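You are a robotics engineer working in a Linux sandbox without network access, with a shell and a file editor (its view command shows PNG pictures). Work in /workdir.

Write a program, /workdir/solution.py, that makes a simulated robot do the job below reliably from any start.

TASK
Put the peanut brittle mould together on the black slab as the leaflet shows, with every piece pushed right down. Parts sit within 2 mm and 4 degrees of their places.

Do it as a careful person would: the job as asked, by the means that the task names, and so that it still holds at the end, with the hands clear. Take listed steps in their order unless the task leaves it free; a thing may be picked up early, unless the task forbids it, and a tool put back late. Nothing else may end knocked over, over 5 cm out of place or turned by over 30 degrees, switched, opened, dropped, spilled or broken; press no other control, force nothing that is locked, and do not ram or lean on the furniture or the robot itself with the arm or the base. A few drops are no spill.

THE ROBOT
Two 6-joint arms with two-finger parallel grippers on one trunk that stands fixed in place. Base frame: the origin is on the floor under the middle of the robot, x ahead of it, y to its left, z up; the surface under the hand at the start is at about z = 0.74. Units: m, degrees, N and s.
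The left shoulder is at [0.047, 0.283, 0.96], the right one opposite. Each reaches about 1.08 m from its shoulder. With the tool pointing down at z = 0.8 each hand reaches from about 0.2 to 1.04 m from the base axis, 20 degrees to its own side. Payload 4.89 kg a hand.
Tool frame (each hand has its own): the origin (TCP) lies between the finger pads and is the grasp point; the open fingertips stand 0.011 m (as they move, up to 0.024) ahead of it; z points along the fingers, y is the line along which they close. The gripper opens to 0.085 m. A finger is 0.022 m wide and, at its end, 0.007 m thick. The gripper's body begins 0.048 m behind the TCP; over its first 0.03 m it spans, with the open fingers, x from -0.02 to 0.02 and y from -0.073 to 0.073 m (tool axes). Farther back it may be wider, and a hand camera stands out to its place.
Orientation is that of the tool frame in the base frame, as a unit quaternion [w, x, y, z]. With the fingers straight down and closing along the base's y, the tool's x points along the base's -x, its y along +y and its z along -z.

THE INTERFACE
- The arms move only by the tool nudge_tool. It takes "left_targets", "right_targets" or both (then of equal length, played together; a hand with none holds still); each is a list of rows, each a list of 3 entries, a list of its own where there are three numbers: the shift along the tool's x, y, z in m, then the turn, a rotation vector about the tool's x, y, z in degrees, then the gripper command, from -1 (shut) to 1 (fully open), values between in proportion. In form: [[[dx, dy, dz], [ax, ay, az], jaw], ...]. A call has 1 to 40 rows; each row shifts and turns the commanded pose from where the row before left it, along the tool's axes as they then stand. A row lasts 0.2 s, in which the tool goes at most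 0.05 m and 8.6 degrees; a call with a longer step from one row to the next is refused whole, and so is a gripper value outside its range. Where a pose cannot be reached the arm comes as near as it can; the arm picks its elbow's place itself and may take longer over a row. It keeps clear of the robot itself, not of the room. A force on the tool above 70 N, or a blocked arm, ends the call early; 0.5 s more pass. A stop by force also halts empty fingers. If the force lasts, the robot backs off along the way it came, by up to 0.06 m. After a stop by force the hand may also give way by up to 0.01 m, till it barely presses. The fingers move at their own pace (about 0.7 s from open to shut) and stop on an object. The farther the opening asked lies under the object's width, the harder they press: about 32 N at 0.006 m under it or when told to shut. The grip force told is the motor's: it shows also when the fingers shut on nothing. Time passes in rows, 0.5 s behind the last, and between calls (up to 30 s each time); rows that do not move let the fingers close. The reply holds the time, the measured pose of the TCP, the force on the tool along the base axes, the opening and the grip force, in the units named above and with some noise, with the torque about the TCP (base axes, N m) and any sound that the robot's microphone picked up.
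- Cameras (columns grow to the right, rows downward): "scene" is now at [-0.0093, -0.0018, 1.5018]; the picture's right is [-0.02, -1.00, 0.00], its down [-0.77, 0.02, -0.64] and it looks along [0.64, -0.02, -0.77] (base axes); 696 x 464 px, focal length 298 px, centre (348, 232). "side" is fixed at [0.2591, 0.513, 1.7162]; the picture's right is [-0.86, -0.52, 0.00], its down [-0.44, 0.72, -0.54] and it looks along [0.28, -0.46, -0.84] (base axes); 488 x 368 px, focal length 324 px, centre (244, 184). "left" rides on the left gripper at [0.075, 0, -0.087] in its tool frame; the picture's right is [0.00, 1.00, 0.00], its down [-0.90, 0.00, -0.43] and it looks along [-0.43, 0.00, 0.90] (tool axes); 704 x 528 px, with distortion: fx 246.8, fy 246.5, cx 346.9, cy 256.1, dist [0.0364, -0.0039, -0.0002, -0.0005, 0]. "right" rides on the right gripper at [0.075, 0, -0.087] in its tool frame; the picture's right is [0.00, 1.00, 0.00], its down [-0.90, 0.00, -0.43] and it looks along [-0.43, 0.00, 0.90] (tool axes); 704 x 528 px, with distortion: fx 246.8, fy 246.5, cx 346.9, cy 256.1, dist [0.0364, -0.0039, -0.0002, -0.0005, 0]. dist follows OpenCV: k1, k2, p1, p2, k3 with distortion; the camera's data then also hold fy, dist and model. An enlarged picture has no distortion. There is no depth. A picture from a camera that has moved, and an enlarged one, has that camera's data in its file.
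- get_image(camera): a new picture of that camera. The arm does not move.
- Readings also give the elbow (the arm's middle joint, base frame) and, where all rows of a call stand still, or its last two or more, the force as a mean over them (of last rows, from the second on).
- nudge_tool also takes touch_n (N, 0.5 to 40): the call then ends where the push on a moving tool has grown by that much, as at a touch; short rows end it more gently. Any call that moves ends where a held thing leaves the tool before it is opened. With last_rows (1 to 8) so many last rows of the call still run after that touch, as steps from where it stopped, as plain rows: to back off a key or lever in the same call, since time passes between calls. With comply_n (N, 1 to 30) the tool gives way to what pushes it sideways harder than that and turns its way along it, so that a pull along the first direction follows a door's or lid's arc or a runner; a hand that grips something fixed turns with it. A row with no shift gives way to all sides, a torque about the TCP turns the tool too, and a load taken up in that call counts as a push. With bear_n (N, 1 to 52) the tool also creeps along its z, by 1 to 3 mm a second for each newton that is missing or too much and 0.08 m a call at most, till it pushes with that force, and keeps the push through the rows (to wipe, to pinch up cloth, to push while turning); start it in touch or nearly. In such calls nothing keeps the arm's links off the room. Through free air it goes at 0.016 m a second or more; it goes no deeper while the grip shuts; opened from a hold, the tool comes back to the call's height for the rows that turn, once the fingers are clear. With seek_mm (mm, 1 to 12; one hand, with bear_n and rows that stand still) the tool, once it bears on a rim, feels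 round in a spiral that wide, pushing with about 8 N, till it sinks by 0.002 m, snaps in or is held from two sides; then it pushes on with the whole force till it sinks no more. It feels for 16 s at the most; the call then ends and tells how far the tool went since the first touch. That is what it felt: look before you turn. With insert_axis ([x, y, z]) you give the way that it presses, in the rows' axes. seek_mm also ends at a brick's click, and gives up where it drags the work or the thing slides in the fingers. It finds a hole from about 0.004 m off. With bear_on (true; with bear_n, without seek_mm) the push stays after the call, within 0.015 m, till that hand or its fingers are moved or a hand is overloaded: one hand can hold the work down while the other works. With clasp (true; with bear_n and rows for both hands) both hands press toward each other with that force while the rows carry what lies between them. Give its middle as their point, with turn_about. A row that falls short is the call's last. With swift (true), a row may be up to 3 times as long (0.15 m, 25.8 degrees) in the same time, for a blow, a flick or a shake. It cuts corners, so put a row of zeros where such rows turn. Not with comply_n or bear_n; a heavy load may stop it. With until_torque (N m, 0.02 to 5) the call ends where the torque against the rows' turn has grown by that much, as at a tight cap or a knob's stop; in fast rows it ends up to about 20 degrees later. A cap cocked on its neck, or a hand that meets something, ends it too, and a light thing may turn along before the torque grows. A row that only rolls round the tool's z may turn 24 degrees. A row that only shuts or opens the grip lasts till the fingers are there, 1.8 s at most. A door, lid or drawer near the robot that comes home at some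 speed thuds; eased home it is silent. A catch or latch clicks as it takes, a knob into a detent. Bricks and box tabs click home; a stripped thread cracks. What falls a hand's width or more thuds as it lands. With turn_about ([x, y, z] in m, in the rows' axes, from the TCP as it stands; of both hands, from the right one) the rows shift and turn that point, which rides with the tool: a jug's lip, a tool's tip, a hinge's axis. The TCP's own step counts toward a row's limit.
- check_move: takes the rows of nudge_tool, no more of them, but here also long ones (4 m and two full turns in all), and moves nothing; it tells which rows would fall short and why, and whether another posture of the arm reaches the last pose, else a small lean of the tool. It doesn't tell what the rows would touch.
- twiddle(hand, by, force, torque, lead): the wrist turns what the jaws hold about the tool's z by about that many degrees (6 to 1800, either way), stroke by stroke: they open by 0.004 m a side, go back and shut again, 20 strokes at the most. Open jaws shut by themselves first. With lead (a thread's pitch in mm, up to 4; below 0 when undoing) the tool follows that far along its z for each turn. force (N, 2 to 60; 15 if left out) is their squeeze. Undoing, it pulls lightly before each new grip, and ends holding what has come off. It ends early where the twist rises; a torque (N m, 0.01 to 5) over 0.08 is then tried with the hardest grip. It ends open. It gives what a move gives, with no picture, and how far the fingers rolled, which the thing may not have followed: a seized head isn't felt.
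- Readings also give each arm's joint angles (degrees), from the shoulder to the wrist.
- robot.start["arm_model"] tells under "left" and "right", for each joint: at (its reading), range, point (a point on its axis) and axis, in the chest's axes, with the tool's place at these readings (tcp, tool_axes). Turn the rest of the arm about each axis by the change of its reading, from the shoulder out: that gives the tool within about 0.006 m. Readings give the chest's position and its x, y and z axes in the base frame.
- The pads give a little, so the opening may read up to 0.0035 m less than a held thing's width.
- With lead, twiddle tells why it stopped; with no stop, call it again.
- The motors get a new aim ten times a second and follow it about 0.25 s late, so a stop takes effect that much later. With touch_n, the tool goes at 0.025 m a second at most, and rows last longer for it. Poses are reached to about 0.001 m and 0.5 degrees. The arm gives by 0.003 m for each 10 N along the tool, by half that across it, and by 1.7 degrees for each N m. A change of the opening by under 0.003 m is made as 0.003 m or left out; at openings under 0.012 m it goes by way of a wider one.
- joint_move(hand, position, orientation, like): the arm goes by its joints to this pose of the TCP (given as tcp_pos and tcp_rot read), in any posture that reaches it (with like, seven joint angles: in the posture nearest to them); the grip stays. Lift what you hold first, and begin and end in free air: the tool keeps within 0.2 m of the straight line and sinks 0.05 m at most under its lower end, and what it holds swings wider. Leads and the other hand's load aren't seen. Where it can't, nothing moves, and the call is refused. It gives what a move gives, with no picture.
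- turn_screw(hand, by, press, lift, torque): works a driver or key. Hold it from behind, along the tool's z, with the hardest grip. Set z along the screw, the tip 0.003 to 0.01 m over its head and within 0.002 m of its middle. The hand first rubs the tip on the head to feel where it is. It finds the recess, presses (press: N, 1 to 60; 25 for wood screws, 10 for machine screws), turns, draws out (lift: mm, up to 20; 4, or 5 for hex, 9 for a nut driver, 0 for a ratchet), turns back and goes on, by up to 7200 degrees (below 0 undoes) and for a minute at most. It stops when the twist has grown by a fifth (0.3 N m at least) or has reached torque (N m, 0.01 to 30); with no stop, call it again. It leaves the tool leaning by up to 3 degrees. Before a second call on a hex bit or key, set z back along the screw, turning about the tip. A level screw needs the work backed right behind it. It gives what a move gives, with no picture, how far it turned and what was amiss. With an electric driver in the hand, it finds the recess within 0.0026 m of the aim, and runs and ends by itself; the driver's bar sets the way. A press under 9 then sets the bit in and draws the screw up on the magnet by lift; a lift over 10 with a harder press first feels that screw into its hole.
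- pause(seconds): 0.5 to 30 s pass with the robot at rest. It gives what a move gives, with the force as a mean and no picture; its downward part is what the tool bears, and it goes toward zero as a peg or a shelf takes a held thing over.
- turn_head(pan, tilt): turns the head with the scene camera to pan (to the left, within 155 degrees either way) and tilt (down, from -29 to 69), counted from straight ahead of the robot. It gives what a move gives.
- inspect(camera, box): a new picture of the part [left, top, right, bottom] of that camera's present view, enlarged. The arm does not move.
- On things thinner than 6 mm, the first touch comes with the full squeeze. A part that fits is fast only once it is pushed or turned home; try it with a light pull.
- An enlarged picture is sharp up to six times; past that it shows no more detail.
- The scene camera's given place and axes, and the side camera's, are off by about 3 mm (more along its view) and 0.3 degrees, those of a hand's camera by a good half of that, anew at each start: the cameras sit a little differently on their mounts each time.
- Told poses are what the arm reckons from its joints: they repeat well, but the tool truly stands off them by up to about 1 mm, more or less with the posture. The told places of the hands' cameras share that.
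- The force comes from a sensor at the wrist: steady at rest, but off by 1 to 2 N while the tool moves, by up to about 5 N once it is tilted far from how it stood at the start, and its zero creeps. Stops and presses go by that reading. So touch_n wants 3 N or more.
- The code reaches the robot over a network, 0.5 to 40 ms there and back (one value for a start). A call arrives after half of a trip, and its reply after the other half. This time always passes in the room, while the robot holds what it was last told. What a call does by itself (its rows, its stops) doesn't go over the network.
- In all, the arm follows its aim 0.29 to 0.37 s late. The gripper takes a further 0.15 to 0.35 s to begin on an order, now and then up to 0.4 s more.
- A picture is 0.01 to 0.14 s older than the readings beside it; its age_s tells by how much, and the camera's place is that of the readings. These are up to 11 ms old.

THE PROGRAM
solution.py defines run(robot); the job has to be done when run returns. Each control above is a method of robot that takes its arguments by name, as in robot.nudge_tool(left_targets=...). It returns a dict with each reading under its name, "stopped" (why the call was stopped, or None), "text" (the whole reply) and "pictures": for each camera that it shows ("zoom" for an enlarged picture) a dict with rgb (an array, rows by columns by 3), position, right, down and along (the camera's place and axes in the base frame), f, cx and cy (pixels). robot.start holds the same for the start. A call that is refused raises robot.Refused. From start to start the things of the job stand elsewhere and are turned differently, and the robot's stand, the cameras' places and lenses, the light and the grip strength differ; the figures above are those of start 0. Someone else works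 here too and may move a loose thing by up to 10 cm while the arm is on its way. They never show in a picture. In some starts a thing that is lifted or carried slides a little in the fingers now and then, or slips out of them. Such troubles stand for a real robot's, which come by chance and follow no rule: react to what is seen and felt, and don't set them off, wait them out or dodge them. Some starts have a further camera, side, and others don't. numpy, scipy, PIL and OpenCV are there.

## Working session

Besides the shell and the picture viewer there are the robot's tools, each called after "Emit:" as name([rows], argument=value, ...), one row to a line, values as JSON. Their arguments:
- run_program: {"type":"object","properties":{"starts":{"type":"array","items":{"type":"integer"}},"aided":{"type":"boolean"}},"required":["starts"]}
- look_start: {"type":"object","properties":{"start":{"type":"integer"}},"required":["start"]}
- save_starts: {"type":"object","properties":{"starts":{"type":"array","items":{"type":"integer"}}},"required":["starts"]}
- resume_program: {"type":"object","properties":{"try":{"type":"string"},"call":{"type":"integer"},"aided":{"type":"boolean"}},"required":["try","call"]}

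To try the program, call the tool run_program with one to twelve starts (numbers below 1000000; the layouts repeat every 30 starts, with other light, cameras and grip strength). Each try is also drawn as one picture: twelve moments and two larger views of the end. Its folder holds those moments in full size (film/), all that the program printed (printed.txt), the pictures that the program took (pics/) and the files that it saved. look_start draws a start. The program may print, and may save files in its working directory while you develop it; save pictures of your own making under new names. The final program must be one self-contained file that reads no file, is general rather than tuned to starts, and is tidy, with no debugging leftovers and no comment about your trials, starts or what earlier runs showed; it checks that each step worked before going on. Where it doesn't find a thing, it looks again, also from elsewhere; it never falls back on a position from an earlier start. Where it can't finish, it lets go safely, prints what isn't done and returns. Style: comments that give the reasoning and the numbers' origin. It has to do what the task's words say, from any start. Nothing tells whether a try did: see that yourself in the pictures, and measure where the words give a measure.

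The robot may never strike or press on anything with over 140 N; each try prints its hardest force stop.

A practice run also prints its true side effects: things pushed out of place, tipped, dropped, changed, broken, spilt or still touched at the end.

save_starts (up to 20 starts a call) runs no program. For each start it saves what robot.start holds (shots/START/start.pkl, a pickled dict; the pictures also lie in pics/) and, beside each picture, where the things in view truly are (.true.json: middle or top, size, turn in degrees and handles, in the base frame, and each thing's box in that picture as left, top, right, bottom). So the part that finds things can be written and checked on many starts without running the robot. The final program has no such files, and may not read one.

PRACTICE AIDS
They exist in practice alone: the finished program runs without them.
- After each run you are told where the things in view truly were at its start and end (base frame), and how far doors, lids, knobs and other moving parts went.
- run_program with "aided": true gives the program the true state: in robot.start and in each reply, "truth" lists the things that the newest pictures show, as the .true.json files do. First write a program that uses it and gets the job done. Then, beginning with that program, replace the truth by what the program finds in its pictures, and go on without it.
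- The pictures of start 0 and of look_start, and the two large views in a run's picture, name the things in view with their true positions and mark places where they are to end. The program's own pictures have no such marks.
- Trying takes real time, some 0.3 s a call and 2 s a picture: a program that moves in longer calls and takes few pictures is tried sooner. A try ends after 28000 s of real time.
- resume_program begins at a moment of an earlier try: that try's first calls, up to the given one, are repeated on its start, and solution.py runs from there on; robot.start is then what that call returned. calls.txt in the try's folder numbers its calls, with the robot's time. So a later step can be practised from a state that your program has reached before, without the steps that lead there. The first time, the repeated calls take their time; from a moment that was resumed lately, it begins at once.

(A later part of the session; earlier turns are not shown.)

```bash
cd /workdir; cat dev/src/a_base.py dev/src/b_shapes.py dev/src/c_vision.py
```

```text
"""Put the peanut brittle mould together on the slab, in the leaflet's order.

Every piece is found by fitting its edge model to hand camera pictures, picked up, stood upright
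by a handover where it lies on its side, lined up over its seat while both hand cameras watch,
pushed down, and measured again.  Lengths are in metres, angles in degrees, poses 4x4 matrices.
"""
import itertools

import cv2
import numpy as np
from scipy.spatial.transform import Rotation

MM = 0.001
X, Y, Z = np.eye(3)


class Trouble(Exception):
    """A step did not work out; `where` is the place that needs a new look before the next try."""

    def __init__(self, what, where=None):
        super().__init__(what)
        self.where = where


# ------------------------------------------------------------------------------------- geometry

def unit(v):
    return v / np.linalg.norm(v, axis=-1, keepdims=True)


def turn(vector):
    """Rotation matrix of a rotation vector in degrees."""
    return cv2.Rodrigues(np.radians(np.asarray(vector, float)))[0]


def turn_of(R):
    """Rotation vector in degrees of a rotation matrix."""
    return Rotation.from_matrix(R).as_rotvec(degrees=True)


def pose(p=(0, 0, 0), R=np.eye(3)):
    T = np.eye(4)
    T[:3, :3], T[:3, 3] = R, p
    return T


def inverse(T):
    return pose(-T[:3, :3].T @ T[:3, 3], T[:3, :3].T)


def apply(T, points):
    return np.asarray(points) @ T[:3, :3].T + T[:3, 3]


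def shifted(T, by):
    """The pose T moved along the base axes."""
    return pose(by) @ T


def gap_between(A, B):
    """Distance and angle between two poses."""
    return np.linalg.norm(A[:3, 3] - B[:3, 3]), np.linalg.norm(turn_of(A[:3, :3].T @ B[:3, :3]))


def swing(a, b):
    """The smallest rotation that takes the unit vector a to b."""
    axis = np.cross(a, b)
    sine = np.linalg.norm(axis)
    return turn(axis / max(sine, 1e-12) * np.degrees(np.arctan2(sine, a @ b)))


def heading(v):
    return np.degrees(np.arctan2(v[1], v[0]))


def wrap(angle, period=360):
    return (angle + period / 2) % period - period / 2


DOWN = np.diag([-1.0, 1.0, -1.0])  # fingers down, the hand's camera on the robot's side


def pointing(yaw=0.0, along=-Z):
    """Tool orientation: DOWN turned about the vertical, then swung to point along a direction."""
    return swing(-Z, unit(np.asarray(along, float))) @ turn(Z * yaw) @ DOWN


def yaw_of(R):
    """The yaw that `pointing` needs to give R."""
    return heading(swing(-Z, R[:, 2]).T @ -R[:, 0])


# --------------------------------------------------------------------------------------- shapes
# Sizes were measured in enlarged pictures of the parts.  In a piece's own frame x runs along it,
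# y through its thickness and z up, as it stands in the mould.

TABLE_Z = 0.740
HEIGHT = 28 * MM                  # of every piece
PIN_X, PIN_Y, PIN_HEIGHT = 127 * MM, 73 * MM, 20 * MM
WALL_X, LONG_Y = 108.5 * MM, 21 * MM
SHORT_XS = 35 * MM * np.arange(-2, 3)
NARROW, WIDE = 4.2 * MM, 11.2 * MM  # slots: 0.6 mm of play to each side of a 3 or 10 mm piece


def box(centre, half, R=np.eye(3)):
    return pose(centre, R), np.array(half, float)


TABLE = box((0.6, 0, TABLE_Z - 0.1), (2, 2, 0.1))


class Shape:
    """A solid as boxes (for hiding and for collisions) and as points on its edges (for fitting).

    Each edge point has the edge's direction and the normals of the two faces that meet there.
    """

    def __init__(self, name, half, wooden=False, rounding=0.0):
        self.name, self.half, self.wooden, self.rounding = name, np.array(half) * MM, wooden, rounding
        self.boxes = []
        self.edges = np.zeros((0, 4, 3))

    def add_edge(self, a, b, normal_a, normal_b):
        length = np.linalg.norm(b - a)
        # Short edges alone fix a piece lengthwise, so they get more points; corners are blurred.
        count = int(np.ceil(length / ((4 if length > 20 * MM else 1.5) * MM)))
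        rim = min(0.3, (0.8 * MM + 1.5 * self.rounding) / length)
        rows = [[a + t * (b - a), unit(b - a), normal_a, normal_b] for t in np.linspace(rim, 1 - rim, count)]
        self.edges = np.concatenate([self.edges, rows])

    def add_circle(self, centre, radius, face, wall_sign):
        for angle in range(0, 360, 20):
            out = turn(Z * angle)[:, 0]
            row = [centre + radius * out, np.cross(Z, out), face, wall_sign * out]
            self.edges = np.concatenate([self.edges, [row]])

    def extrude(self, across, depth=0.0, upper=(), lower=()):
        """Build the solid from its outline in x and `across`, with (x, width) notches in two sides."""
        v, w = np.eye(3)[across], np.eye(3)[3 - across]
        hx, hv, hw = self.half[0], self.half[across], self.half[3 - across]
        outline = []
        for side, notches in ((-1, lower), (1, upper)):  # anticlockwise
            outline.append((side * hx, side * hv))
            for x, width in sorted(notches, reverse=side > 0):
                first, last, floor = x + side * width / 2, x - side * width / 2, side * (hv - depth)
                outline += [(first, side * hv), (first, floor), (last, floor), (last, side * hv)]
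            outline.append((-side * hx, side * hv))
        corners = np.array([x * X + y * v for x, y in outline])
        runs = unit(np.roll(corners, -1, axis=0) - corners)
        normals = np.outer(runs @ v, X) - np.outer(runs @ X, v)
        for i, a in enumerate(corners):
            b = corners[(i + 1) % len(corners)]
            for side in (-1, 1):
                self.add_edge(a + side * hw * w, b + side * hw * w, normals[i], side * w)
            if runs[i - 1] @ normals[i] > 0:  # inner corners hardly show
                self.add_edge(a - hw * w, a + hw * w, normals[i - 1], normals[i])
        cuts = np.unique(corners[:, 0])
        for first, last in zip(cuts, cuts[1:]):
            mid = (first + last) / 2
            top, foot = (hv - depth * any(abs(mid - x) < width / 2 for x, width in notches)
                         for notches in (upper, lower))
            self.boxes.append(box(mid * X + (top - foot) / 2 * v,
                                  (last - first) / 2 * X + (top + foot) / 2 * v + hw * w))
        return self

    def add_racks(self, xs, y, thickness):
        """The four small blocks that hold a piece upright on a board, at each of the xs (all in mm)."""
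        for x, a, b in itertools.product(xs, (-1, 1), (-1, 1)):
            self.boxes.append(box(np.array([x + a * (thickness / 2 + 3), b * y, 10.5]) * MM, np.array([2.5, 5, 5.5]) * MM))


def make_shapes():
    for_short = [(x, NARROW) for x in SHORT_XS]
    for_long = [(y, NARROW) for y in (-LONG_Y, LONG_Y)]
    for_walls = [(x, WIDE) for x in (-WALL_X, WALL_X)]
    rail = Shape("rail", (138, 10, 14), wooden=True).extrude(1, 6 * MM, upper=for_short + for_walls)
    wall = Shape("end wall", (68.4, 5, 14), wooden=True).extrude(2, HEIGHT / 2, upper=for_long)
    long = Shape("long divider", (121, 1.5, 14)).extrude(2, HEIGHT / 2, upper=for_short, lower=for_walls)
    short = Shape("short divider", (68.4, 1.5, 14)).extrude(2, HEIGHT / 2, lower=for_long)
    slab = Shape("slab", (150, 100, 9), rounding=1.5 * MM).extrude(1)
    for a, b in itertools.product((-1, 1), repeat=2):
        rail.add_circle(a * PIN_X * X + b * HEIGHT / 2 * Z, 4.6 * MM, b * Z, -1)
    rail_board = Shape("rail board", (100, 150, 5), rounding=1.5 * MM).extrude(1)
    divider_board = Shape("divider board", (140, 85, 5), rounding=1.5 * MM).extrude(1)
    rail_board.add_racks((30, 74), 88, 3)
    divider_board.add_racks(range(-120, 37, 39), 52, 3)
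    divider_board.add_racks((77, 119), 52, 10)
    return rail, wall, long, short, slab, rail_board, divider_board


RAIL, WALL, LONG, SHORT, SLAB, RAIL_BOARD, DIVIDER_BOARD = make_shapes()
PINS = [box((a * PIN_X, b * PIN_Y, SLAB.half[2] + PIN_HEIGHT / 2), (3.5 * MM, 3.5 * MM, PIN_HEIGHT / 2))
        for a, b in itertools.product((-1, 1), repeat=2)]
CORNERS = np.array(list(itertools.product((-1, 1), repeat=3)))


class Body:
    """A shape at a pose in the base frame."""

    def __init__(self, shape, T):
        self.shape, self.T, self.merit = shape, T, 0

    @property
    def centre(self):
        return self.T[:3, 3]

    @property
    def corners(self):
        return apply(self.T, CORNERS * self.shape.half)

    def boxes(self):
        return placed(self.T, self.shape.boxes)


def envelope(body, margin):
    """A plain block round a body, to keep a fit away from that body's edges."""
    shape = Shape("envelope", (body.shape.half + margin) / MM)
    shape.boxes = [box((0, 0, 0), shape.half)]
    return Body(shape, body.T)


def fingertip(gap):
    """How far the fingertips stand ahead of the TCP: they swing on links 57.5 mm long."""
    return np.sqrt(0.0575 ** 2 - (gap / 2 - 0.0057) ** 2) - 0.033


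def gripper_boxes(gap):
    """The gripper in its tool frame: the two pads first, then the links and the body."""
    tip, y = fingertip(gap), gap / 2

    def link(side, a, b, half_width, half_thickness):
        a, b = np.array([0, side * a[0], a[1]]), np.array([0, side * b[0], b[1]])
        run = unit(b - a)
        return box((a + b) / 2, (half_width, half_thickness, np.linalg.norm(b - a) / 2 + half_thickness / 2),
                   np.column_stack([X, np.cross(run, X), run]))

    knuckle = (y + 0.0255, tip - 0.051)
    elbow = (0.0555 + 0.08 * gap, -0.0635 - 0.28 * gap)
    boxes = [box((0, side * (y + 0.0035), tip - 0.019), (0.011, 0.0035, 0.019)) for side in (-1, 1)]
    for side in (-1, 1):
        boxes += [link(side, (y + 0.007, tip - 0.022), (y + 0.009, tip - 0.045), 0.009, 0.006),
                  link(side, (y + 0.009, tip - 0.042), knuckle, 0.0135, 0.007),
                  link(side, knuckle, elbow, 0.0135, 0.007),
                  link(side, (y + 0.0075, tip - 0.0445), (0.0132, -0.0775), 0.0195, 0.006),
                  link(side, elbow, (0.03, -0.0835), 0.0135, 0.007)]
    return boxes + [box((0, 0, -0.08), (0.03, 0.04, 0.017)), box((0, 0, -0.16), (0.038, 0.04, 0.07))]


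def make_pads():
    """The sharp edges of the fully open pads that the hand's camera sees, in the tool frame."""
    pads = Shape("pads", (11, 50, 26))
    for side in (-1, 1):
        for ends in (((-11, 42.8, -24), (-11, 42.8, 5)), ((11, 43.9, -24), (11, 43.9, 4)),
                     ((11, 49.35, -24), (11, 49.35, -3)), ((-5, 42.8, 11.3), (5, 42.8, 11.3)),
                     ((-10, 42.8, -26), (10, 42.8, -26))):
            pads.add_edge(*(np.array(ends) * (MM, side * MM, MM)), -side * Y, -side * Y)
    return pads


PADS = make_pads()


def placed(T, boxes):
    return [(T @ frame, half) for frame, half in boxes]


def clearance(these, those, enough=0.03):
    """The least gap between two sets of boxes, by separating axes; `enough` where it is wider."""
    (A, a), (B, b) = ([np.array(column) for column in zip(*boxes)] for boxes in (these, those))
    between = B[None, :, :3, 3] - A[:, None, :3, 3]
    outside = (np.abs(np.einsum("ijk,jkl->ijl", between, B[:, :3, :3])) - b).max(-1)
    i, j = np.nonzero(outside - np.linalg.norm(a, axis=1)[:, None] < enough)
    if not len(i):
        return enough
    U, V = A[i, :3, :3].transpose(0, 2, 1), B[j, :3, :3].transpose(0, 2, 1)
    axes = np.concatenate([U, V, unit(np.cross(U[:, :, None], V[:, None]).reshape(-1, 9, 3) + 1e-9)], axis=1)
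    span = sum((np.abs(axes @ W.transpose(0, 2, 1)) * half[:, None]).sum(-1) for W, half in ((U, a[i]), (V, b[j])))
    return min(enough, (np.abs((axes * between[i, j, None]).sum(-1)) - span).max(1).min())


# --------------------------------------------------------------------------------------- vision

def camera_pose(picture):
    left, _, right = np.linalg.svd(np.column_stack([picture[k] for k in ("right", "down", "along")]))
    return pose(picture["position"], left @ right)


class View:
    """A picture without distortion, with its camera's pose and its edge pixels."""

    def __init__(self, picture, correction=np.eye(4), hidden_by=(), cast=1.0):
        self.T = camera_pose(picture) @ correction
        self.f, self.middle = picture["f"], np.array([picture["cx"], picture["cy"]]) - 0.5
        rgb = (np.asarray(picture["rgb"]) / cast).astype(np.float32)
        self.size = np.array(rgb.shape[1::-1])
        self.rgb = cv2.GaussianBlur(rgb, (0, 0), 1.0)
        self.free = np.zeros(rgb.shape[:2], np.uint8)
        self.free[3:-3, 3:-3] = 1
        for T, half in hidden_by:
            uv, depth = self.project(apply(T, CORNERS * (half + MM)))
            if (depth > 0.01).sum() > 2:
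                cv2.fillConvexPoly(self.free, cv2.convexHull(uv[depth > 0.01].round().astype(np.int32)), 0)
        self.find_edge_pixels()

    @property
    def eye(self):
        return self.T[:3, 3]

    def project(self, points):
        local = (points - self.eye) @ self.T[:3, :3]
        return self.middle + self.f * local[..., :2] / np.maximum(local[..., 2:], 1e-3), local[..., 2]

    def rays(self, uv):
        return unit(np.concatenate([(uv - self.middle) / self.f, np.ones_like(uv[..., :1])], -1)) @ self.T[:3, :3].T

    def at(self, image, uv):
        column, row = np.moveaxis(np.clip(np.rint(uv), 0, self.size - 1).astype(np.intp), -1, 0)
        return image[row, column]

    def find_edge_pixels(self):
        # Logarithms make an edge's strength independent of the light; hue counts more than
        # brightness since wood on wood differs mostly in hue and shadows mostly in brightness.
        r, g, b = cv2.split(np.log(self.rgb + 20))
        self.tint = cv2.GaussianBlur(np.dstack([r - g, g - b]), (0, 0), 0.7)
        channels = (r + g + b) / 3, 1.2 * self.tint[..., 0], 0.7 * self.tint[..., 1]
        gx, gy = (np.array([cv2.Scharr(c, -1, i, 1 - i) / 32 for c in channels]) for i in (1, 0))
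        xx, xy, yy = (gx * gx).sum(0), (gx * gy).sum(0), (gy * gy).sum(0)
        angle = np.arctan2(2 * xy, xx - yy) / 2
        slope = np.sqrt((xx + yy + np.hypot(xx - yy, 2 * xy)) / 2)
        nx, ny = np.cos(angle), np.sin(angle)
        v, u = np.indices(slope.shape, np.float32)
        ahead, behind = (cv2.remap(slope, u + s * nx, v + s * ny, cv2.INTER_LINEAR) for s in (1, -1))
        floor = max(2.5 * np.median(slope), 0.008)  # most pixels hold nothing but grain
        ridge = (slope > floor) & (slope >= ahead) & (slope > behind) & (self.free > 0)
        ridge[0, 0] = True
        offset = (ahead - behind)[ridge] / (2 * (2 * slope - ahead - behind)[ridge] + 1e-9)
        self.edge_normal = np.column_stack([nx[ridge], ny[ridge]])
        self.edge_at = np.column_stack([u[ridge], v[ridge]]) + self.edge_normal * offset[:, None]
        self.edge_strength = slope[ridge] ** 2 / (slope[ridge] ** 2 + 0.032 ** 2)  # wood grain: 0.015
        _, labels = cv2.distanceTransformWithLabels((~ridge).astype(np.uint8), cv2.DIST_L2, 5,
                                                    labelType=cv2.DIST_LABEL_PIXEL)
        self.nearest_edge = labels - 1

    def locate(self, points, directions):
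        """Pixel, picture normal and pixels per metre of edge points."""
        uv, depth = self.project(points)
        run = self.project(points + directions * MM)[0] - uv
        return uv, unit(run[..., ::-1] * (1, -1) + 1e-9), self.f / np.maximum(depth, 1e-3)

    def edge_near(self, uv, normal):
        """The nearest edge pixel: its offset along the normal, and how well it suits that edge."""
        index = self.at(self.nearest_edge, uv)
        to = self.edge_at[index] - uv
        offset = (to * normal).sum(-1)
        aside = (to * to).sum(-1) - offset ** 2
        agreement = (self.edge_normal[index] * normal).sum(-1) ** 2
        return offset, self.edge_strength[index] * agreement ** 6 * (aside < 2.5)

    def response(self, uv, normal, slack):
        """From 0 to 1: whether the picture has an edge here, within `slack` pixels."""
        offset, suits = self.edge_near(uv, normal)
        return suits * np.exp(-0.5 * (offset / slack) ** 2)

    def overhead(self, z, centre, half, cell):
        """The level plane at z seen from above: colours, where they are valid, and the places."""
        axes = [np.arange(c - h, c + h, cell) for c, h in zip(centre, half)]
        places = np.stack(np.broadcast_arrays(axes[0][None], axes[1][:, None], z), -1)
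        uv = self.project(places)[0].astype(np.float32)
        return cv2.remap(self.rgb, uv, None, cv2.INTER_LINEAR), self.at(self.free, uv) > 0, places


def hidden(points, eye, bodies):
    """Which points have a body between them and the eye."""
    result = np.zeros(len(points), bool)
    for body in (body for body in bodies if body.shape.boxes):
        start, ends = apply(inverse(body.T), eye), apply(inverse(body.T), points)
        centres, halves = (np.array(v) for v in zip(*[(T[:3, 3], half) for T, half in body.shape.boxes]))
        low, high = centres - halves, centres + halves
        # Shrunk a little, so that a body doesn't hide the edges that it merely touches.
        inset = 0.2 * MM + body.shape.rounding
        low[:, 1:] += inset
        high[:, 1:] -= inset
        low[:, 0] += inset
        high[:, 0] -= inset

        def crosses(low, high, ends):
            a, b = ((side[:, None] - start) / (ends - start + 1e-12) for side in (low, high))
            enter, leave = np.minimum(a, b).max(-1), np.maximum(a, b).min(-1)
            return ((enter < leave) & (enter < 1) & (leave > 0)).any(0)

        near = np.flatnonzero(crosses(low.min(0)[None], high.max(0)[None], ends))
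        result[near] |= crosses(low, high, ends[near])
    return result


def visible_edges(body, view, others=(), anywhere=False):
    """The body's edge points that the view should show, in its own frame, and their directions."""
    point, direction, a, b = np.moveaxis(body.shape.edges, 1, 0)
    sight = unit(apply(inverse(body.T), view.eye) - point)
    facing_a, facing_b = (sight * a).sum(1) > 0, (sight * b).sum(1) > 0
    keep = (facing_a | facing_b) & (np.abs((sight * direction).sum(1)) < 0.9)
    if body.shape.rounding:  # a rounded edge is sharp only in outline, where the ray grazes it
        keep &= facing_a != facing_b
        out = unit(np.cross(sight, direction))
        out *= np.sign((out * (a + b)).sum(1))[:, None]
        point = point + body.shape.rounding * (out - a - b)
    world = apply(body.T, point)
    keep &= anywhere | (view.at(view.free, view.project(world)[0]) > 0)
    keep[keep] = ~hidden(world[keep], view.eye, [body, *(o for o in others if o is not body)])
    return point[keep], direction[keep]


# How far things may be off in a fit: mm along, then degrees about, their own axes.
FIXED = (0.001,) * 6
ON_TABLE = (10, 10, 0.01, 0.001, 0.001, 3)
GUESSED = (3, 2, 2, 6, 1.5, 1.5)
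SURVEYED = (3, 2, 2, 0.5, 1, 1.5)
UNMOVED = (0.1, 0.1, 0.05, 0.1, 0.02, 0.05)
ARM_ERROR = (1, 1, 1, 0.12, 0.12, 0.12)


def fit(bodies, views, others=(), reach=3 * MM, cameras=()):
    """Move bodies (and cameras) till their edges lie on the pictures' edges.

    bodies are (body, sigma) pairs and cameras (view, sigma) pairs, with sigmas as above.
    Each model point is drawn to all edge pixels within reach, ever more to the nearest.
    Returns the correction found for each camera.
    """
    movers, sigmas = zip(*bodies, *cameras)
    sigma = np.concatenate([np.r_[np.array(s[:3]) * MM, np.radians(s[3:])] for s in sigmas])
    first = [thing.T for thing in movers]
    state = np.zeros(len(sigma))
    scene = [*others, *(body for body, _ in bodies if body not in others)]
    widths = np.geomspace(reach / 2, 0.1 * MM, 7)
    for stage, width in enumerate(widths):
        if stage % 3 == 0:
            seen = [(i, view, *visible_edges(body, view, scene))
                    for i, (body, _) in enumerate(bodies) for view in views]
        terms = []
        for i, view, point, direction in seen:
            if not len(point):
                continue
            T = bodies[i][0].T
            world = apply(T, point)
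            uv, normal, scale = view.locate(world, direction @ T[:3, :3].T)
            blur = np.hypot(width * scale, 0.6)
            steps = 1.5 * np.arange(-int(blur.max() * 1.7) - 1, int(blur.max() * 1.7) + 2)
            offset, suits = view.edge_near(uv[:, None] + steps[:, None] * normal[:, None], normal[:, None])
            # How the pixel moves along the normal as the point moves: `pull`, in the base frame.
            pull = np.column_stack([normal, -((uv - view.middle) * normal).sum(1) / view.f])
            pull = scale[:, None] * pull @ view.T[:3, :3].T
            J = np.zeros((len(point), len(sigma)))
            blocks = [(i, T, 1)] + [(k, view.T, -1) for k, thing in enumerate(movers) if thing is view]
            for k, frame, sign in blocks:
                J[:, 6 * k:6 * k + 3] = sign * pull @ frame[:3, :3]
                J[:, 6 * k + 3:6 * k + 6] = sign * np.cross(world - frame[:3, 3], pull) @ frame[:3, :3]
            terms.append((J, offset + steps, suits * (np.abs(offset) <= 0.75), blur, 0.4 * MM * scale + 0.4))
        step = np.zeros(len(sigma))
        for _ in range(5):
            H, g = np.diag(sigma ** -2.0), -state / sigma ** 2
            for J, offset, suits, blur, noise in terms:
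                share = suits * np.exp(-0.5 * ((offset - (J @ step)[:, None]) / blur[:, None]) ** 2)
                share /= (share.sum(1, keepdims=True) + 0.15) * noise[:, None] ** 2
                H += J.T @ (J * share.sum(1)[:, None])
                g += J.T @ (share * offset).sum(1)
            step = np.linalg.solve(H, g)
        state += step
        changes = [pose(s[:3], turn(np.degrees(s[3:]))) for s in state.reshape(-1, 6)]
        for thing, T, change in zip(movers, first, changes):
            thing.T = T @ change
    return changes[len(bodies):]


def edge_responses(body, views, others=()):
    """How well each visible edge point is met, and whether its edge runs across the body."""
    responses, across = [np.zeros(0)], [np.zeros(0, bool)]
    for view in views:
        point, direction = visible_edges(body, view, others)
        uv, normal, scale = view.locate(apply(body.T, point), direction @ body.T[:3, :3].T)
        responses.append(view.response(uv, normal, np.hypot(0.35 * MM * scale, 0.7)))
        across.append(np.abs(direction[:, 0]) < 0.9)
    return np.concatenate(responses), np.concatenate(across)


def support(body, views, others=()):
    """The mean edge response along the body and across it."""
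    response, across = edge_responses(body, views, others)
    return tuple(response[part].sum() / (part.sum() + 3) for part in (~across, across))


def blackness(rgb, valid):
    """Much darker than the table, which fills most of the picture, and not brown."""
    r, g, _ = np.moveaxis(np.log((rgb + 5) / np.median(rgb[valid] + 5, axis=0)), -1, 0)
    return np.clip((-g - 0.25) / 0.25, 0, 1) * np.clip((0.3 - (r - g)) / 0.1, 0, 1)


def yellowness(rgb, valid):
    """Pale wood has far less blue than green, unlike table, slab and paper."""
    tint = np.log((rgb[..., 1] + 5) / (rgb[..., 2] + 5))
    return np.clip((tint - np.median(tint[valid]) - 0.08) / 0.15, 0, 1)


def find_plate(view, shape, likeness, centre, half):
    """Find the slab or a board as the rectangle that is alike inside and unlike around it."""
    cell = 4 * MM
    rgb, valid, places = view.overhead(TABLE_Z + 2 * shape.half[2], centre, half, cell)
    image = np.where(valid, likeness(rgb, valid), 0.3).astype(np.float32)
    grid = np.moveaxis(np.mgrid[-52:53, -52:53][::-1] * cell, 0, -1)
    best = (0, None)
    for yaw in range(-180, 0, 3):
        outside = (np.abs(grid @ turn(Z * yaw)[:2, :2]) - shape.half[:2]).max(-1)
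        inner, rim, ring = outside < 0, (outside < 0) & (outside > -0.02), (outside > 0) & (outside < 0.02)
        kernel = (inner / inner.sum() + rim / rim.sum()) / 2 - ring / ring.sum()
        score = cv2.filter2D(image, -1, kernel.astype(np.float32), borderType=cv2.BORDER_CONSTANT)
        if score.max() > best[0]:
            spot = places[np.unravel_index(score.argmax(), score.shape)]
            best = (score.max(), Body(shape, pose(spot - shape.half[2] * Z, turn(Z * yaw))))
    return best[1] if best[0] > 0.4 else None


def free_table(view, start, axis, length, half_width):
    """The x or y at which the green table top ends, going from `start` along that base axis."""
    cell, window = 2 * MM, 40
    way = np.eye(2)[axis]
    rgb, valid, places = view.overhead(TABLE_Z, start[:2] + way * length / 2,
                                       way * length / 2 + way[::-1] * half_width, cell)
    green, valid, places = (np.moveaxis(a, 1 - axis, 0) for a in (np.log(rgb + 5) @ (-0.7, 1, -0.3), valid, places))
    rows = np.flatnonzero(valid.sum(1) > 10)
    profile = np.array([np.median(green[row, valid[row]]) for row in rows])
    # The long windows pass over a piece that lies across the way, the short ones place the step.
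    drops = [np.median(profile[max(i - window, 0):i]) - np.median(profile[i:i + window])
             + profile[i - 5:i].mean() - profile[i:i + 5].mean() for i in range(8, len(rows) - 15)]
    return places[rows[8 + np.argmax(drops)], 0, axis] if drops and max(drops) > 0.05 else None
```

```bash
cd /workdir; cat dev/src/d_find.py dev/src/e_arm.py dev/src/e_grasp.py
```

```text
# ------------------------------------------------------------------------------- finding pieces
# Pieces stand in racks, lean on boards, lie on their sides or have been dropped, so nothing is
# assumed about their poses: every straight edge in space is tried as a long edge of every piece.

def straight_edges(view):
    """End pixels of the picture's straight edges, by Hough voting; slots and grooves are bridged."""
    at, normal = view.edge_at, view.edge_normal
    bins = (np.rint(2 * heading(normal.T))[:, None] + np.arange(-14, 15)).astype(int) % 360
    angle = np.radians(bins / 2)
    distance = np.cos(angle) * at[:, :1] + np.sin(angle) * at[:, 1:]
    cells = bins * 1200 + np.rint(distance / 1.5).astype(int) + 600
    votes, unused, found = np.zeros(360 * 1200), np.ones(len(at), bool), []
    np.add.at(votes, cells, view.edge_strength[:, None])

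    def line_through(points):
        run, middle = cv2.fitLine(points.astype(np.float32), cv2.DIST_L2, 0, 0.01, 0.01).reshape(2, 2)
        return middle, run, run[::-1] * (1, -1)

    while votes.max() > 10:
        voters = on = unused & (cells == votes.argmax()).any(1)
        for _ in range(2):
            middle, run, across = line_through(at[on])
            on = voters | unused & (np.abs((at - middle) @ across) < 1) & (np.abs(normal @ across) > 0.94)
        points = at[on][np.argsort(at[on] @ run)]
        for part in np.split(points, 1 + np.flatnonzero(np.diff(points @ run) > 18)):
            if len(part) > 25:
                middle, run, _ = line_through(part)
                found.append(middle + np.outer((part[[0, -1]] - middle) @ run, run))
        np.subtract.at(votes, cells[on], view.edge_strength[on, None])
        unused &= ~on
    return np.reshape(found, (-1, 2, 2))


def line_responses(view, starts, ends, slack=0.9):
    """The mean edge response along each of many stretches in space."""
    points = starts[:, None] + np.linspace(0.03, 0.97, 24)[:, None] * (ends - starts)[:, None]
    uv, normal, _ = view.locate(points, unit(ends - starts)[:, None])
    return (view.response(uv, normal, slack) * (view.at(view.free, uv) > 0)).mean(1)


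def lines_in_space(views):
    """Stretches just above the table that all views show as an edge, the best first."""
    rays = [view.rays(straight_edges(view)) for view in views]
    found = [np.zeros((0, 2, 3))]
    for a, b in itertools.combinations(range(len(views)), 2):
        i, j = np.indices((len(rays[a]), len(rays[b]))).reshape(2, -1)
        sights, eyes = (rays[a][i], rays[b][j]), (views[a].eye, views[b].eye)
        planes = [unit(np.cross(sight[:, 0], sight[:, 1])) for sight in sights]
        run = np.cross(*planes) + 1e-12
        ends = np.concatenate([
            eyes[k] + sights[k] * (planes[1 - k] @ (eyes[1 - k] - eyes[k]))[:, None, None]
            / (sights[k] @ planes[1 - k][..., None] + 1e-12) for k in (0, 1)], axis=1)
        order = np.argsort((ends * run[:, None]).sum(-1), axis=1)
        shared = np.take_along_axis(ends, order[:, 1:3, None], axis=1)  # what both views show of it
        found.append(shared[(np.linalg.norm(run, axis=1) > 0.15) & (np.abs(unit(run)[:, 2]) < 0.6)
                            & (order[:, 0] // 2 != order[:, 1] // 2)
                            & (np.abs(shared[..., 2] - (TABLE_Z + 0.042)).max(1) < 0.045)])
    found = np.concatenate(found)
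    length = np.linalg.norm(found[:, 1] - found[:, 0], axis=1)
    responses = np.array([line_responses(view, found[:, 0], found[:, 1]) for view in views])
    worth = np.minimum(length, 0.12) * (responses.mean(0) + responses.min(0)) * (length > 0.04)
    return found[[k for k in np.argsort(-worth) if worth[k] > 0.03]]


def pieces_along(line, shapes, views):
    """Poses of the shapes that have the line as a long edge and their other long edges on edges too."""
    run, middle = unit(line[1] - line[0]), line.mean(0)
    level = unit(np.cross(Z, run))
    rolls = np.arange(0, 180, 7.5)
    frames = np.array([turn(run * roll) @ np.column_stack([run, level, np.cross(run, level)]) for roll in rolls])
    signs = CORNERS[:4] * (0, 1, 1)
    offsets, profiles = np.arange(-36, 36.1, 0.5) * MM, []
    for view in views:  # to one view all lines along `run` differ only in how far aside they seem
        aside = unit(np.cross(run, middle - view.eye))
        profiles.append((aside, line_responses(view, *(end + np.outer(offsets, aside) for end in line))))
    for shape in shapes:
        corners = (signs * shape.half) @ frames.transpose(0, 2, 1)  # by roll and corner
        edges = middle + corners[:, None] - corners[:, :, None]     # by roll, the line's corner and corner
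        score = np.where(np.abs(wrap(rolls, 90)) < 1, 0.4, 0)[:, None]
        for view, (aside, profile) in zip(views, profiles):
            sight, ahead = edges - view.eye, np.cross(aside, run)
            shown = ((sight @ frames[:, None]) * signs < 0).any(-1)
            seems = (sight @ aside) / (sight @ ahead) * ((middle - view.eye) @ ahead)
            score = score + (shown * (np.interp(seems, offsets, profile) - 0.25)).sum(-1)
        score[edges[..., 2].min(-1) - abs(line[1, 2] - line[0, 2]) / 2 < TABLE_Z - 3 * MM] = -np.inf
        for _ in range(2):
            roll, corner = np.unravel_index(score.argmax(), score.shape)
            if score[roll, corner] < 0.8:
                break
            score[np.abs(wrap(rolls - rolls[roll], 180)) < 20, corner] = -np.inf
            for flip in (0, 180):
                yield Body(shape, pose(middle - corners[roll, corner], frames[roll] @ turn(X * flip)))


def slide(body, views, reach):
    """Shift the body lengthwise, by up to `reach`, to where its edges are met best; tells how well."""
    steps = np.arange(0, reach, 2.2 / views[0].locate(body.centre, X)[2])  # about two pixels each
    shifts = np.r_[steps, -steps[1:]][:, None] * body.T[:3, 0]
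    score, count = -0.03 * np.linalg.norm(shifts, axis=1) / MM * (reach < 0.01), 0
    for view in views:
        point, direction = visible_edges(body, view, anywhere=True)
        some = (np.arange(len(point)) % 2 == 0) | (np.abs(direction[:, 0]) < 0.9)
        point, direction = apply(body.T, point[some]), direction[some] @ body.T[:3, :3].T
        count += len(point)
        normal, uv = view.locate(point, direction)[1], view.project(point + shifts[:, None])[0]
        score += ((view.response(uv, normal, 1.3) - 0.25) * (view.at(view.free, uv) > 0)).sum(1)
    body.T = shifted(body.T, shifts[score.argmax()])
    return score.max() / count


def level(body, views, others):
    """The roll of a thin piece shows poorly; within a few degrees of a face, it rests on that face."""
    off = wrap(heading(body.T[2, 2:0:-1]), 90)
    if abs(off) < 8:
        body.T = body.T @ pose(R=turn(-off * X))
        fit([(body, SURVEYED)], views, others, 2 * MM)


def material(body, views, others=()):
    """How much of the body has its material's colour.  Steel mirrors, so only its top counts."""
    shares = []
    grid = np.column_stack([np.linspace(-0.92, 0.92, 20), np.tile((0.5, -0.5), 10), np.tile((0.5, -0.5), 10)])
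    for view in views:
        for axis, side in itertools.product((1, 2), (-1, 1)):
            normal = side * body.T[:3, axis]
            if normal @ unit(view.eye - body.centre) > 0.3 and (body.shape.wooden or normal[2] > 0.7):
                points = apply(body.T, np.where(np.arange(3) == axis, side, grid) * body.shape.half)
                uv = view.project(points[~hidden(points, view.eye, others)])[0]
                red, yellow = view.at(view.tint, uv[view.at(view.free, uv) > 0]).T
                # The pieces' wood has about (0.35, 0.32), the boards (0.19, 0.33), steel (0, 0).
                shares += list(np.clip((red - 0.8 * yellow + 0.02) / 0.05, 0, 1) * np.clip(red / 0.07 - 1, 0, 1)
                               if body.shape.wooden else np.clip((0.26 - np.hypot(red, yellow)) / 0.1, 0, 1))
    return sum(shares) / (len(shares) + 1)


def merit(body, views, others):
    """Edge points met count for a pose and those missed against it; so does how it would rest."""
    response, across = edge_responses(body, views, others)
    gap = clearance(body.boxes(), [TABLE] + [part for other in others if other is not body for part in other.boxes()])
    if gap < -3 * MM or (response[~across] - 0.3).sum() <= 0 or (response[across] - 0.08).sum() <= 0:
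        return 0.0
    roll = abs(heading(body.T[2, 2:0:-1]))
    rests = (1 if gap < 3 * MM else 0.7) * np.interp(abs(wrap(roll, 90)), (3, 12, 20), (1, 0.88, 0.65))
    if roll > 135 and not body.shape.wooden:  # thin steel stands only in a rack or seat, right side up
        rests *= 0.7
    score = (response - 0.2).sum() / len(views) / np.sqrt(body.shape.half[0] / MM)
    return rests * material(body, views, others) ** 2 * score


def on_body(line, body, within=2.5 * MM):
    points = apply(inverse(body.T), line[0] + np.array([[0.2], [0.8]]) * (line[1] - line[0]))
    return np.all(np.abs(points) < body.shape.half + within)


def alike(a, b):
    """Whether two guesses would come to the same when slid and fitted."""
    relative = inverse(a.T) @ b.T
    notched = 1 if a.shape is RAIL else 2
    return (a.shape is b.shape and abs(relative[0, 0]) > 0.9997 and relative[notched, notched] > 0.99
            and np.all(np.abs(relative[:3, 3]) < (0.02, 1.5 * MM, 1.5 * MM)))


SURE, LIKELY = 6.5, 3.3  # merits: pieces in plain view reach 5 and more, shadows and grain up to 3


def find_pieces(views, shapes, known):
    """All pieces of these shapes that the views show among the known bodies, each with its merit."""
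    candidates, tried, sure = [], [], list(known)
    for line in lines_in_space(views)[:200]:
        if any(on_body(line, body) for body in sure):
            continue
        length, first = np.linalg.norm(line[1] - line[0]), len(candidates)
        for body in pieces_along(line, [shape for shape in shapes if length < 2 * shape.half[0] + 0.03], views):
            if any(alike(body, other) for other in tried) or material(body, views) < 0.45:
                continue
            tried.append(Body(body.shape, body.T))
            if slide(body, views, abs(body.shape.half[0] - length / 2) + 0.012) > 0.08:
                fit([(body, GUESSED)], views, known)
                level(body, views, known)
                body.merit = merit(body, views, known)
                candidates.append(body)
        sure += [body for body in candidates[first:] if body.merit > SURE]
    found = []
    for body in sorted(candidates, key=lambda body: -body.merit):
        if body.merit > LIKELY and all(clearance(body.boxes(), other.boxes()) > -1.5 * MM for other in found):
            found.append(body)
    return found


# ----------------------------------------------------------------------------------------- arms

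class Chain:
    """An arm's kinematics, to know beforehand which poses and which ways round it can manage."""

    def __init__(self, model, chest):
        used = [i for i, axis in enumerate(model["axis"]) if np.any(axis)]
        self.used = used
        self.at = np.array(model["at"])[used]
        self.low, self.high = np.array(model["range"])[used].T
        self.points = apply(chest, np.array(model["point"])[used])
        self.axes = unit(np.array(model["axis"])[used]) @ chest[:3, :3].T
        self.tool = chest @ pose(model["tcp"], turn(turn_of(np.array(model["tool_axes"]).T)))

    def forward(self, q):
        """Tool pose, and a point on and the direction of each joint's axis."""
        T, points, axes = np.eye(4), [], []
        for point, axis, angle in zip(self.points, self.axes, q - self.at):
            points.append(apply(T, point))
            axes.append(T[:3, :3] @ axis)
            R = turn(axis * angle)
            T = T @ pose(point - R @ point, R)
        return T @ self.tool, np.array(points), np.array(axes)

    def solve(self, goal, q, y_limit):
        """Joint angles for a pose close to that of q; None beyond reach, a joint's stop or y_limit."""
        for _ in range(12):
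            T, points, axes = self.forward(q)
            error = np.r_[goal[:3, 3] - T[:3, 3], np.radians(turn_of(goal[:3, :3] @ T[:3, :3].T))]
            if np.abs(error).max() < 1e-3:
                inside = np.all((q > self.low + 3) & (q < self.high - 3))
                return q if inside and points[2:, 1].max() < y_limit else None
            J = np.vstack([np.cross(axes, T[:3, 3] - points).T, axes.T])
            q = q + np.degrees(np.linalg.solve(J.T @ J + 1e-5 * np.eye(6), J.T @ error)).clip(-20, 20)
        return None


def between(A, B, spin, step, step_angle):
    """Poses from A to B on a straight line that starts and ends gently; the yaw changes by spin."""
    a, b = A[:3, :3], B[:3, :3]
    lean_a, lean_b = (turn_of(swing(-Z, R[:, 2])) for R in (a, b))
    rows = max(gap_between(A, B)[0] / step, np.hypot(spin, np.linalg.norm(lean_b - lean_a)) / step_angle)
    weights = np.ones(int(rows) + 1)
    if rows > 2:
        weights = np.r_[0.3, 0.7, weights[1:], 0.7, 0.3]
    return [pose(A[:3, 3] + t * (B[:3, 3] - A[:3, 3]),
                 turn(lean_a + t * (lean_b - lean_a)) @ turn(Z * (yaw_of(a) + t * spin)) @ DOWN)
            for t in np.cumsum(weights) / weights.sum()]


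CAMERA_BOX = box((0.06, 0, -0.11), (0.035, 0.025, 0.025))
FULL_GAP = 0.085


class Hand:
    """One arm with its gripper and camera.  `readings` is shared between the two hands."""

    def __init__(self, robot, side, readings):
        self.robot, self.side, self.readings = robot, side, readings
        self.outward = 1 if side == "left" else -1
        chest = pose(readings["chest position"], np.array(readings["chest axes"]).T)
        self.chain = Chain(readings["arm_model"][side], chest)
        self.opening = FULL_GAP       # as commanded
        self.y_limit = np.inf         # for the joints' middles, where a wall stands beside the arm
        self.lens = readings["pictures"][side]
        self.told_mount = inverse(self.pose) @ camera_pose(self.lens)
        self.correction = np.eye(4)   # from the camera's told pose to its true one
        self.cast = 1.0               # the camera's colour cast
        self.held, self.grip = None, None  # the piece in the fingers and its pose in the tool frame

    @property
    def pose(self):
        w, x, y, z = self.readings[self.side + "_tcp_rot"]
        return pose(self.readings[self.side + "_tcp_pos"], Rotation.from_quat((x, y, z, w)).as_matrix())

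    @property
    def joints(self):
        return np.array(self.readings[self.side + "_joint angles"])[self.chain.used]

    @property
    def gap(self):
        return self.readings[self.side + "_finger_gap"]

    @property
    def force(self):
        return np.array(self.readings[self.side + "_wrist_force"])

    @property
    def mount(self):
        return self.told_mount @ self.correction

    def boxes(self):
        """Gripper, camera and held piece in the tool frame."""
        load = placed(self.grip, self.held.shape.boxes) if self.held else []
        return gripper_boxes(max(self.gap, self.opening)) + [CAMERA_BOX] + load

    def plan(self, goals, step=0.04, start=None):
        """Row poses through the goals and the joint angles at the end; None if the arm can't do it."""
        A, q = start or (self.pose, self.joints)
        poses = []
        for B in goals:
            short = wrap(yaw_of(B[:3, :3]) - yaw_of(A[:3, :3]))
            for spin in (short, short - np.copysign(360, short)):  # the wrist has stops at 175
                leg, end = between(A, B, spin, step, 8.0), q
                for T in leg:
                    end = self.chain.solve(T, end, self.y_limit)
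                    if end is None:
                        break
                else:
                    break
            else:
                return None
            poses += leg
            A, q = B, end
        return poses, q

    def note(self, reply):
        """Take in a reply; a piece that has left the fingers is trouble."""
        self.readings.update(reply)
        if self.held:
            self.held.T = self.pose @ self.grip
            # A held 3 mm divider reads 2.9 mm.
            if self.gap < 0.4 * width_between_pads(self.held.shape, self.grip) or "left the tool" in (reply["stopped"] or ""):
                piece, self.held = self.held, None
                raise Trouble(f"a {piece.shape.name} slipped out of the fingers", piece.centre)
        return reply["stopped"]

    def play(self, poses, rest=0, **options):
        """Run the rows that lead through the poses, then `rest` still rows.  Returns why it stopped."""
        jaw = float(np.clip(2 * self.opening / FULL_GAP - 1, -1, 1))
        steps = [inverse(A) @ B for A, B in zip([self.pose] + poses, poses)] + [np.eye(4)] * rest
        rows = [[S[:3, 3].tolist(), turn_of(S[:3, :3]).tolist(), jaw] for S in steps]
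        for first in range(0, len(rows), 40):
            stopped = self.note(self.robot.nudge_tool(**{self.side + "_targets": rows[first:first + 40]}, **options))
            if stopped:
                return stopped
        return None

    def move(self, goal, step=0.02, rest=0, **options):
        way = self.plan([goal], step)
        if way is None:
            raise Trouble(f"the {self.side} arm cannot reach {goal[:3, 3].round(3)}")
        return self.play(way[0], rest, **options)

    def shift(self, by, **options):
        return self.move(shifted(self.pose, by), **options)

    def feel(self, by, force, step=2 * MM):
        """Go on until something pushes back; the arm's lag adds some 5 N for each mm of a row."""
        rows = int(np.linalg.norm(by) / step) + 1
        way = [shifted(self.pose, by * (k + 1) / rows) for k in range(rows)]
        stopped = self.play(way, touch_n=force)
        if not stopped and gap_between(way[-1], self.pose)[0] > 2 * MM:
            # It still presses.  Rows count from the commanded pose, so bring that back to the hand.
            self.play([self.pose @ inverse(way[-1]) @ self.pose])
        return stopped

    def set_opening(self, opening):
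        self.opening = opening
        self.play([], rest=1)

    def aimed(self, eye, target):
        """The tool pose that puts the camera at `eye`, with the target well clear of the fingers."""
        R = pointing(0, target - eye) @ turn(Y * 9)
        return pose(eye - R @ self.mount[:3, 3], R)

    def picture(self, points=None):
        """An enlarged picture that takes in the points, or the camera's whole view."""
        size = np.array(self.lens["rgb"].shape[1::-1])
        corners = np.array([(0, 0), size])
        if points is not None:
            local = apply(inverse(self.pose @ self.mount), points)
            corners = local[:, :2] / local[:, 2:].clip(0.01) * self.lens["f"] + (self.lens["cx"], self.lens["cy"])
        low = corners.min(0).clip(0, size - 100)
        high = corners.max(0).clip(low + 100, size)
        return self.robot.inspect(camera=self.side, box=[int(v) for v in (*low, *high)])["pictures"]["zoom"]

    def look(self, points=None, hidden_by=()):
        hidden_by = [*hidden_by, *placed(self.pose, gripper_boxes(self.gap))]
        return View(self.picture(points), self.correction, hidden_by, self.cast)

    def calibrate(self):
        """The camera sits some 2 mm off its told place; the open pads in its picture show how."""
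        pads = Body(PADS, self.pose)
        view = View(self.picture(envelope(pads, 0.008).corners))
        self.correction, = fit([(pads, FIXED)], [view], reach=6 * MM, cameras=[(view, (2, 2, 3, 0.05, 0.05, 0.15))])
        log('camera', self.side, (self.correction[:3, 3] / MM).round(1), np.round(support(pads, [view]), 2))
        if min(support(pads, [view])) < 0.45:
            raise Trouble(f"the {self.side} camera does not show the fingers")


# --------------------------------------------------------------------------------------- grasps
# A hold is the tool's pose in a piece's frame, a grip the piece's pose in the tool's frame.

DEEP = 19.5 * MM   # fingertips this far down the piece still stay 8 mm above the slab
APART = 45 * MM    # two grippers on one piece: their links are 39 mm wide
# How far from its middle a piece may be held on its way into the mould.  A short divider's
# fingers must pass between the long ones, which leave them 8 mm to either side.
OFF_MIDDLE = {RAIL: 62 * MM, WALL: 22 * MM, LONG: 47 * MM, SHORT: 5 * MM}


def width_between_pads(shape, grip):
    return 2 * shape.half[np.abs(grip[1, :3]).argmax()]


def hold_on(shape, face, along, camera_side, depth):
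    """The hold that comes down on a face, with the fingertips `depth` beyond it."""
    x, z = camera_side * X, -face
    y = np.cross(z, x)
    back = np.abs(face) @ shape.half - depth + fingertip(2 * np.abs(y) @ shape.half)
    return pose(along * X + back * face, np.column_stack([x, y, z]))


def face_held(grip):
    """The face of the piece that looks toward the hand."""
    axis = 1 + np.abs(grip[2, 1:3]).argmax()
    return -np.sign(grip[2, axis]) * np.eye(3)[axis]


def is_top(shape, face):
    return face[2] > 0.5 or (shape is RAIL and face[2] < -0.5)  # a rail is the same either way up


def ready_for_seat(shape, grip):
    return is_top(shape, face_held(grip)) and abs(inverse(grip)[0, 3]) < OFF_MIDDLE[shape]


def squared(grip):
    """The grip once the pads have shut: they centre the piece and turn its faces flat to theirs."""
    axis = np.abs(grip[1, :3]).argmax()
    pinch = grip[:3, 3] - grip[:3, 0] * grip[0, 3] / grip[0, 0]  # where its axis passes the pads
    R = swing(grip[:3, axis] * np.sign(grip[1, axis]), Y)
    return pose(pinch * (1, 0, 1), R) @ pose(-pinch) @ grip


def grasps(piece, hand):
    """(cost, hold, opening) for all the ways to take a piece from above, the cheapest first."""
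    shape, R = piece.shape, piece.T[:3, :3]
    reach = int((shape.half[0] - 0.012) / MM)
    places = [s * MM for s in (0, 10, 20, 33, 46, 56, 72, 90, 110) if s <= reach]
    options = []
    for face, along, camera_side in itertools.product((Y, -Y, Z, -Z), {*places, *(-s for s in places)}, (1, -1)):
        if (R @ face)[2] < 0.6:
            continue
        yaw = abs(yaw_of(R @ hold_on(shape, face, 0, camera_side, 0)[:3, :3]))
        cost = 3 * (1 - (R @ face)[2]) + (yaw / 180) ** 3 + abs(along) / 0.06
        if is_top(shape, face):
            cost += 8 * (abs(along) > OFF_MIDDLE[shape] - MM)  # two handovers to mend that
        elif abs(face[1]):
            cost += 4 + max(APART - abs(along), 0) / 0.02 + 8 * (APART - abs(along) > OFF_MIDDLE[shape] - MM)
            # With its top toward the other hand the wrist needn't go to its stop for the handover.
            cost += 0.9 * (shape is not RAIL and camera_side * face[1] * hand.outward < 0)
        else:
            cost += 8
        width = 2 * shape.half[2 if face[1] else 1]
        for depth in (DEEP, 15 * MM, 8 * MM, 5 * MM, 0.0):
            if (depth < 10 * MM and not face[1]) or (depth == 0 and shape.wooden):
                continue  # only flat steel is too thin for more: 0 stands for "down to the ground"
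            hold = hold_on(shape, face, along, camera_side, depth)
            pivot = pose(along * X)
            for lean, slack in itertools.product((0, -5, 5, -10, 10, -15, 15), (16 * MM, 10 * MM, 6 * MM)):
                if depth or not lean:
                    options.append((cost + (DEEP - depth) / 0.02 + (lean / 9) ** 2 + 0.006 / slack,
                                    pivot @ pose(R=turn(X * lean)) @ inverse(pivot) @ hold, width + slack))
    return sorted(options, key=lambda option: option[0])
```

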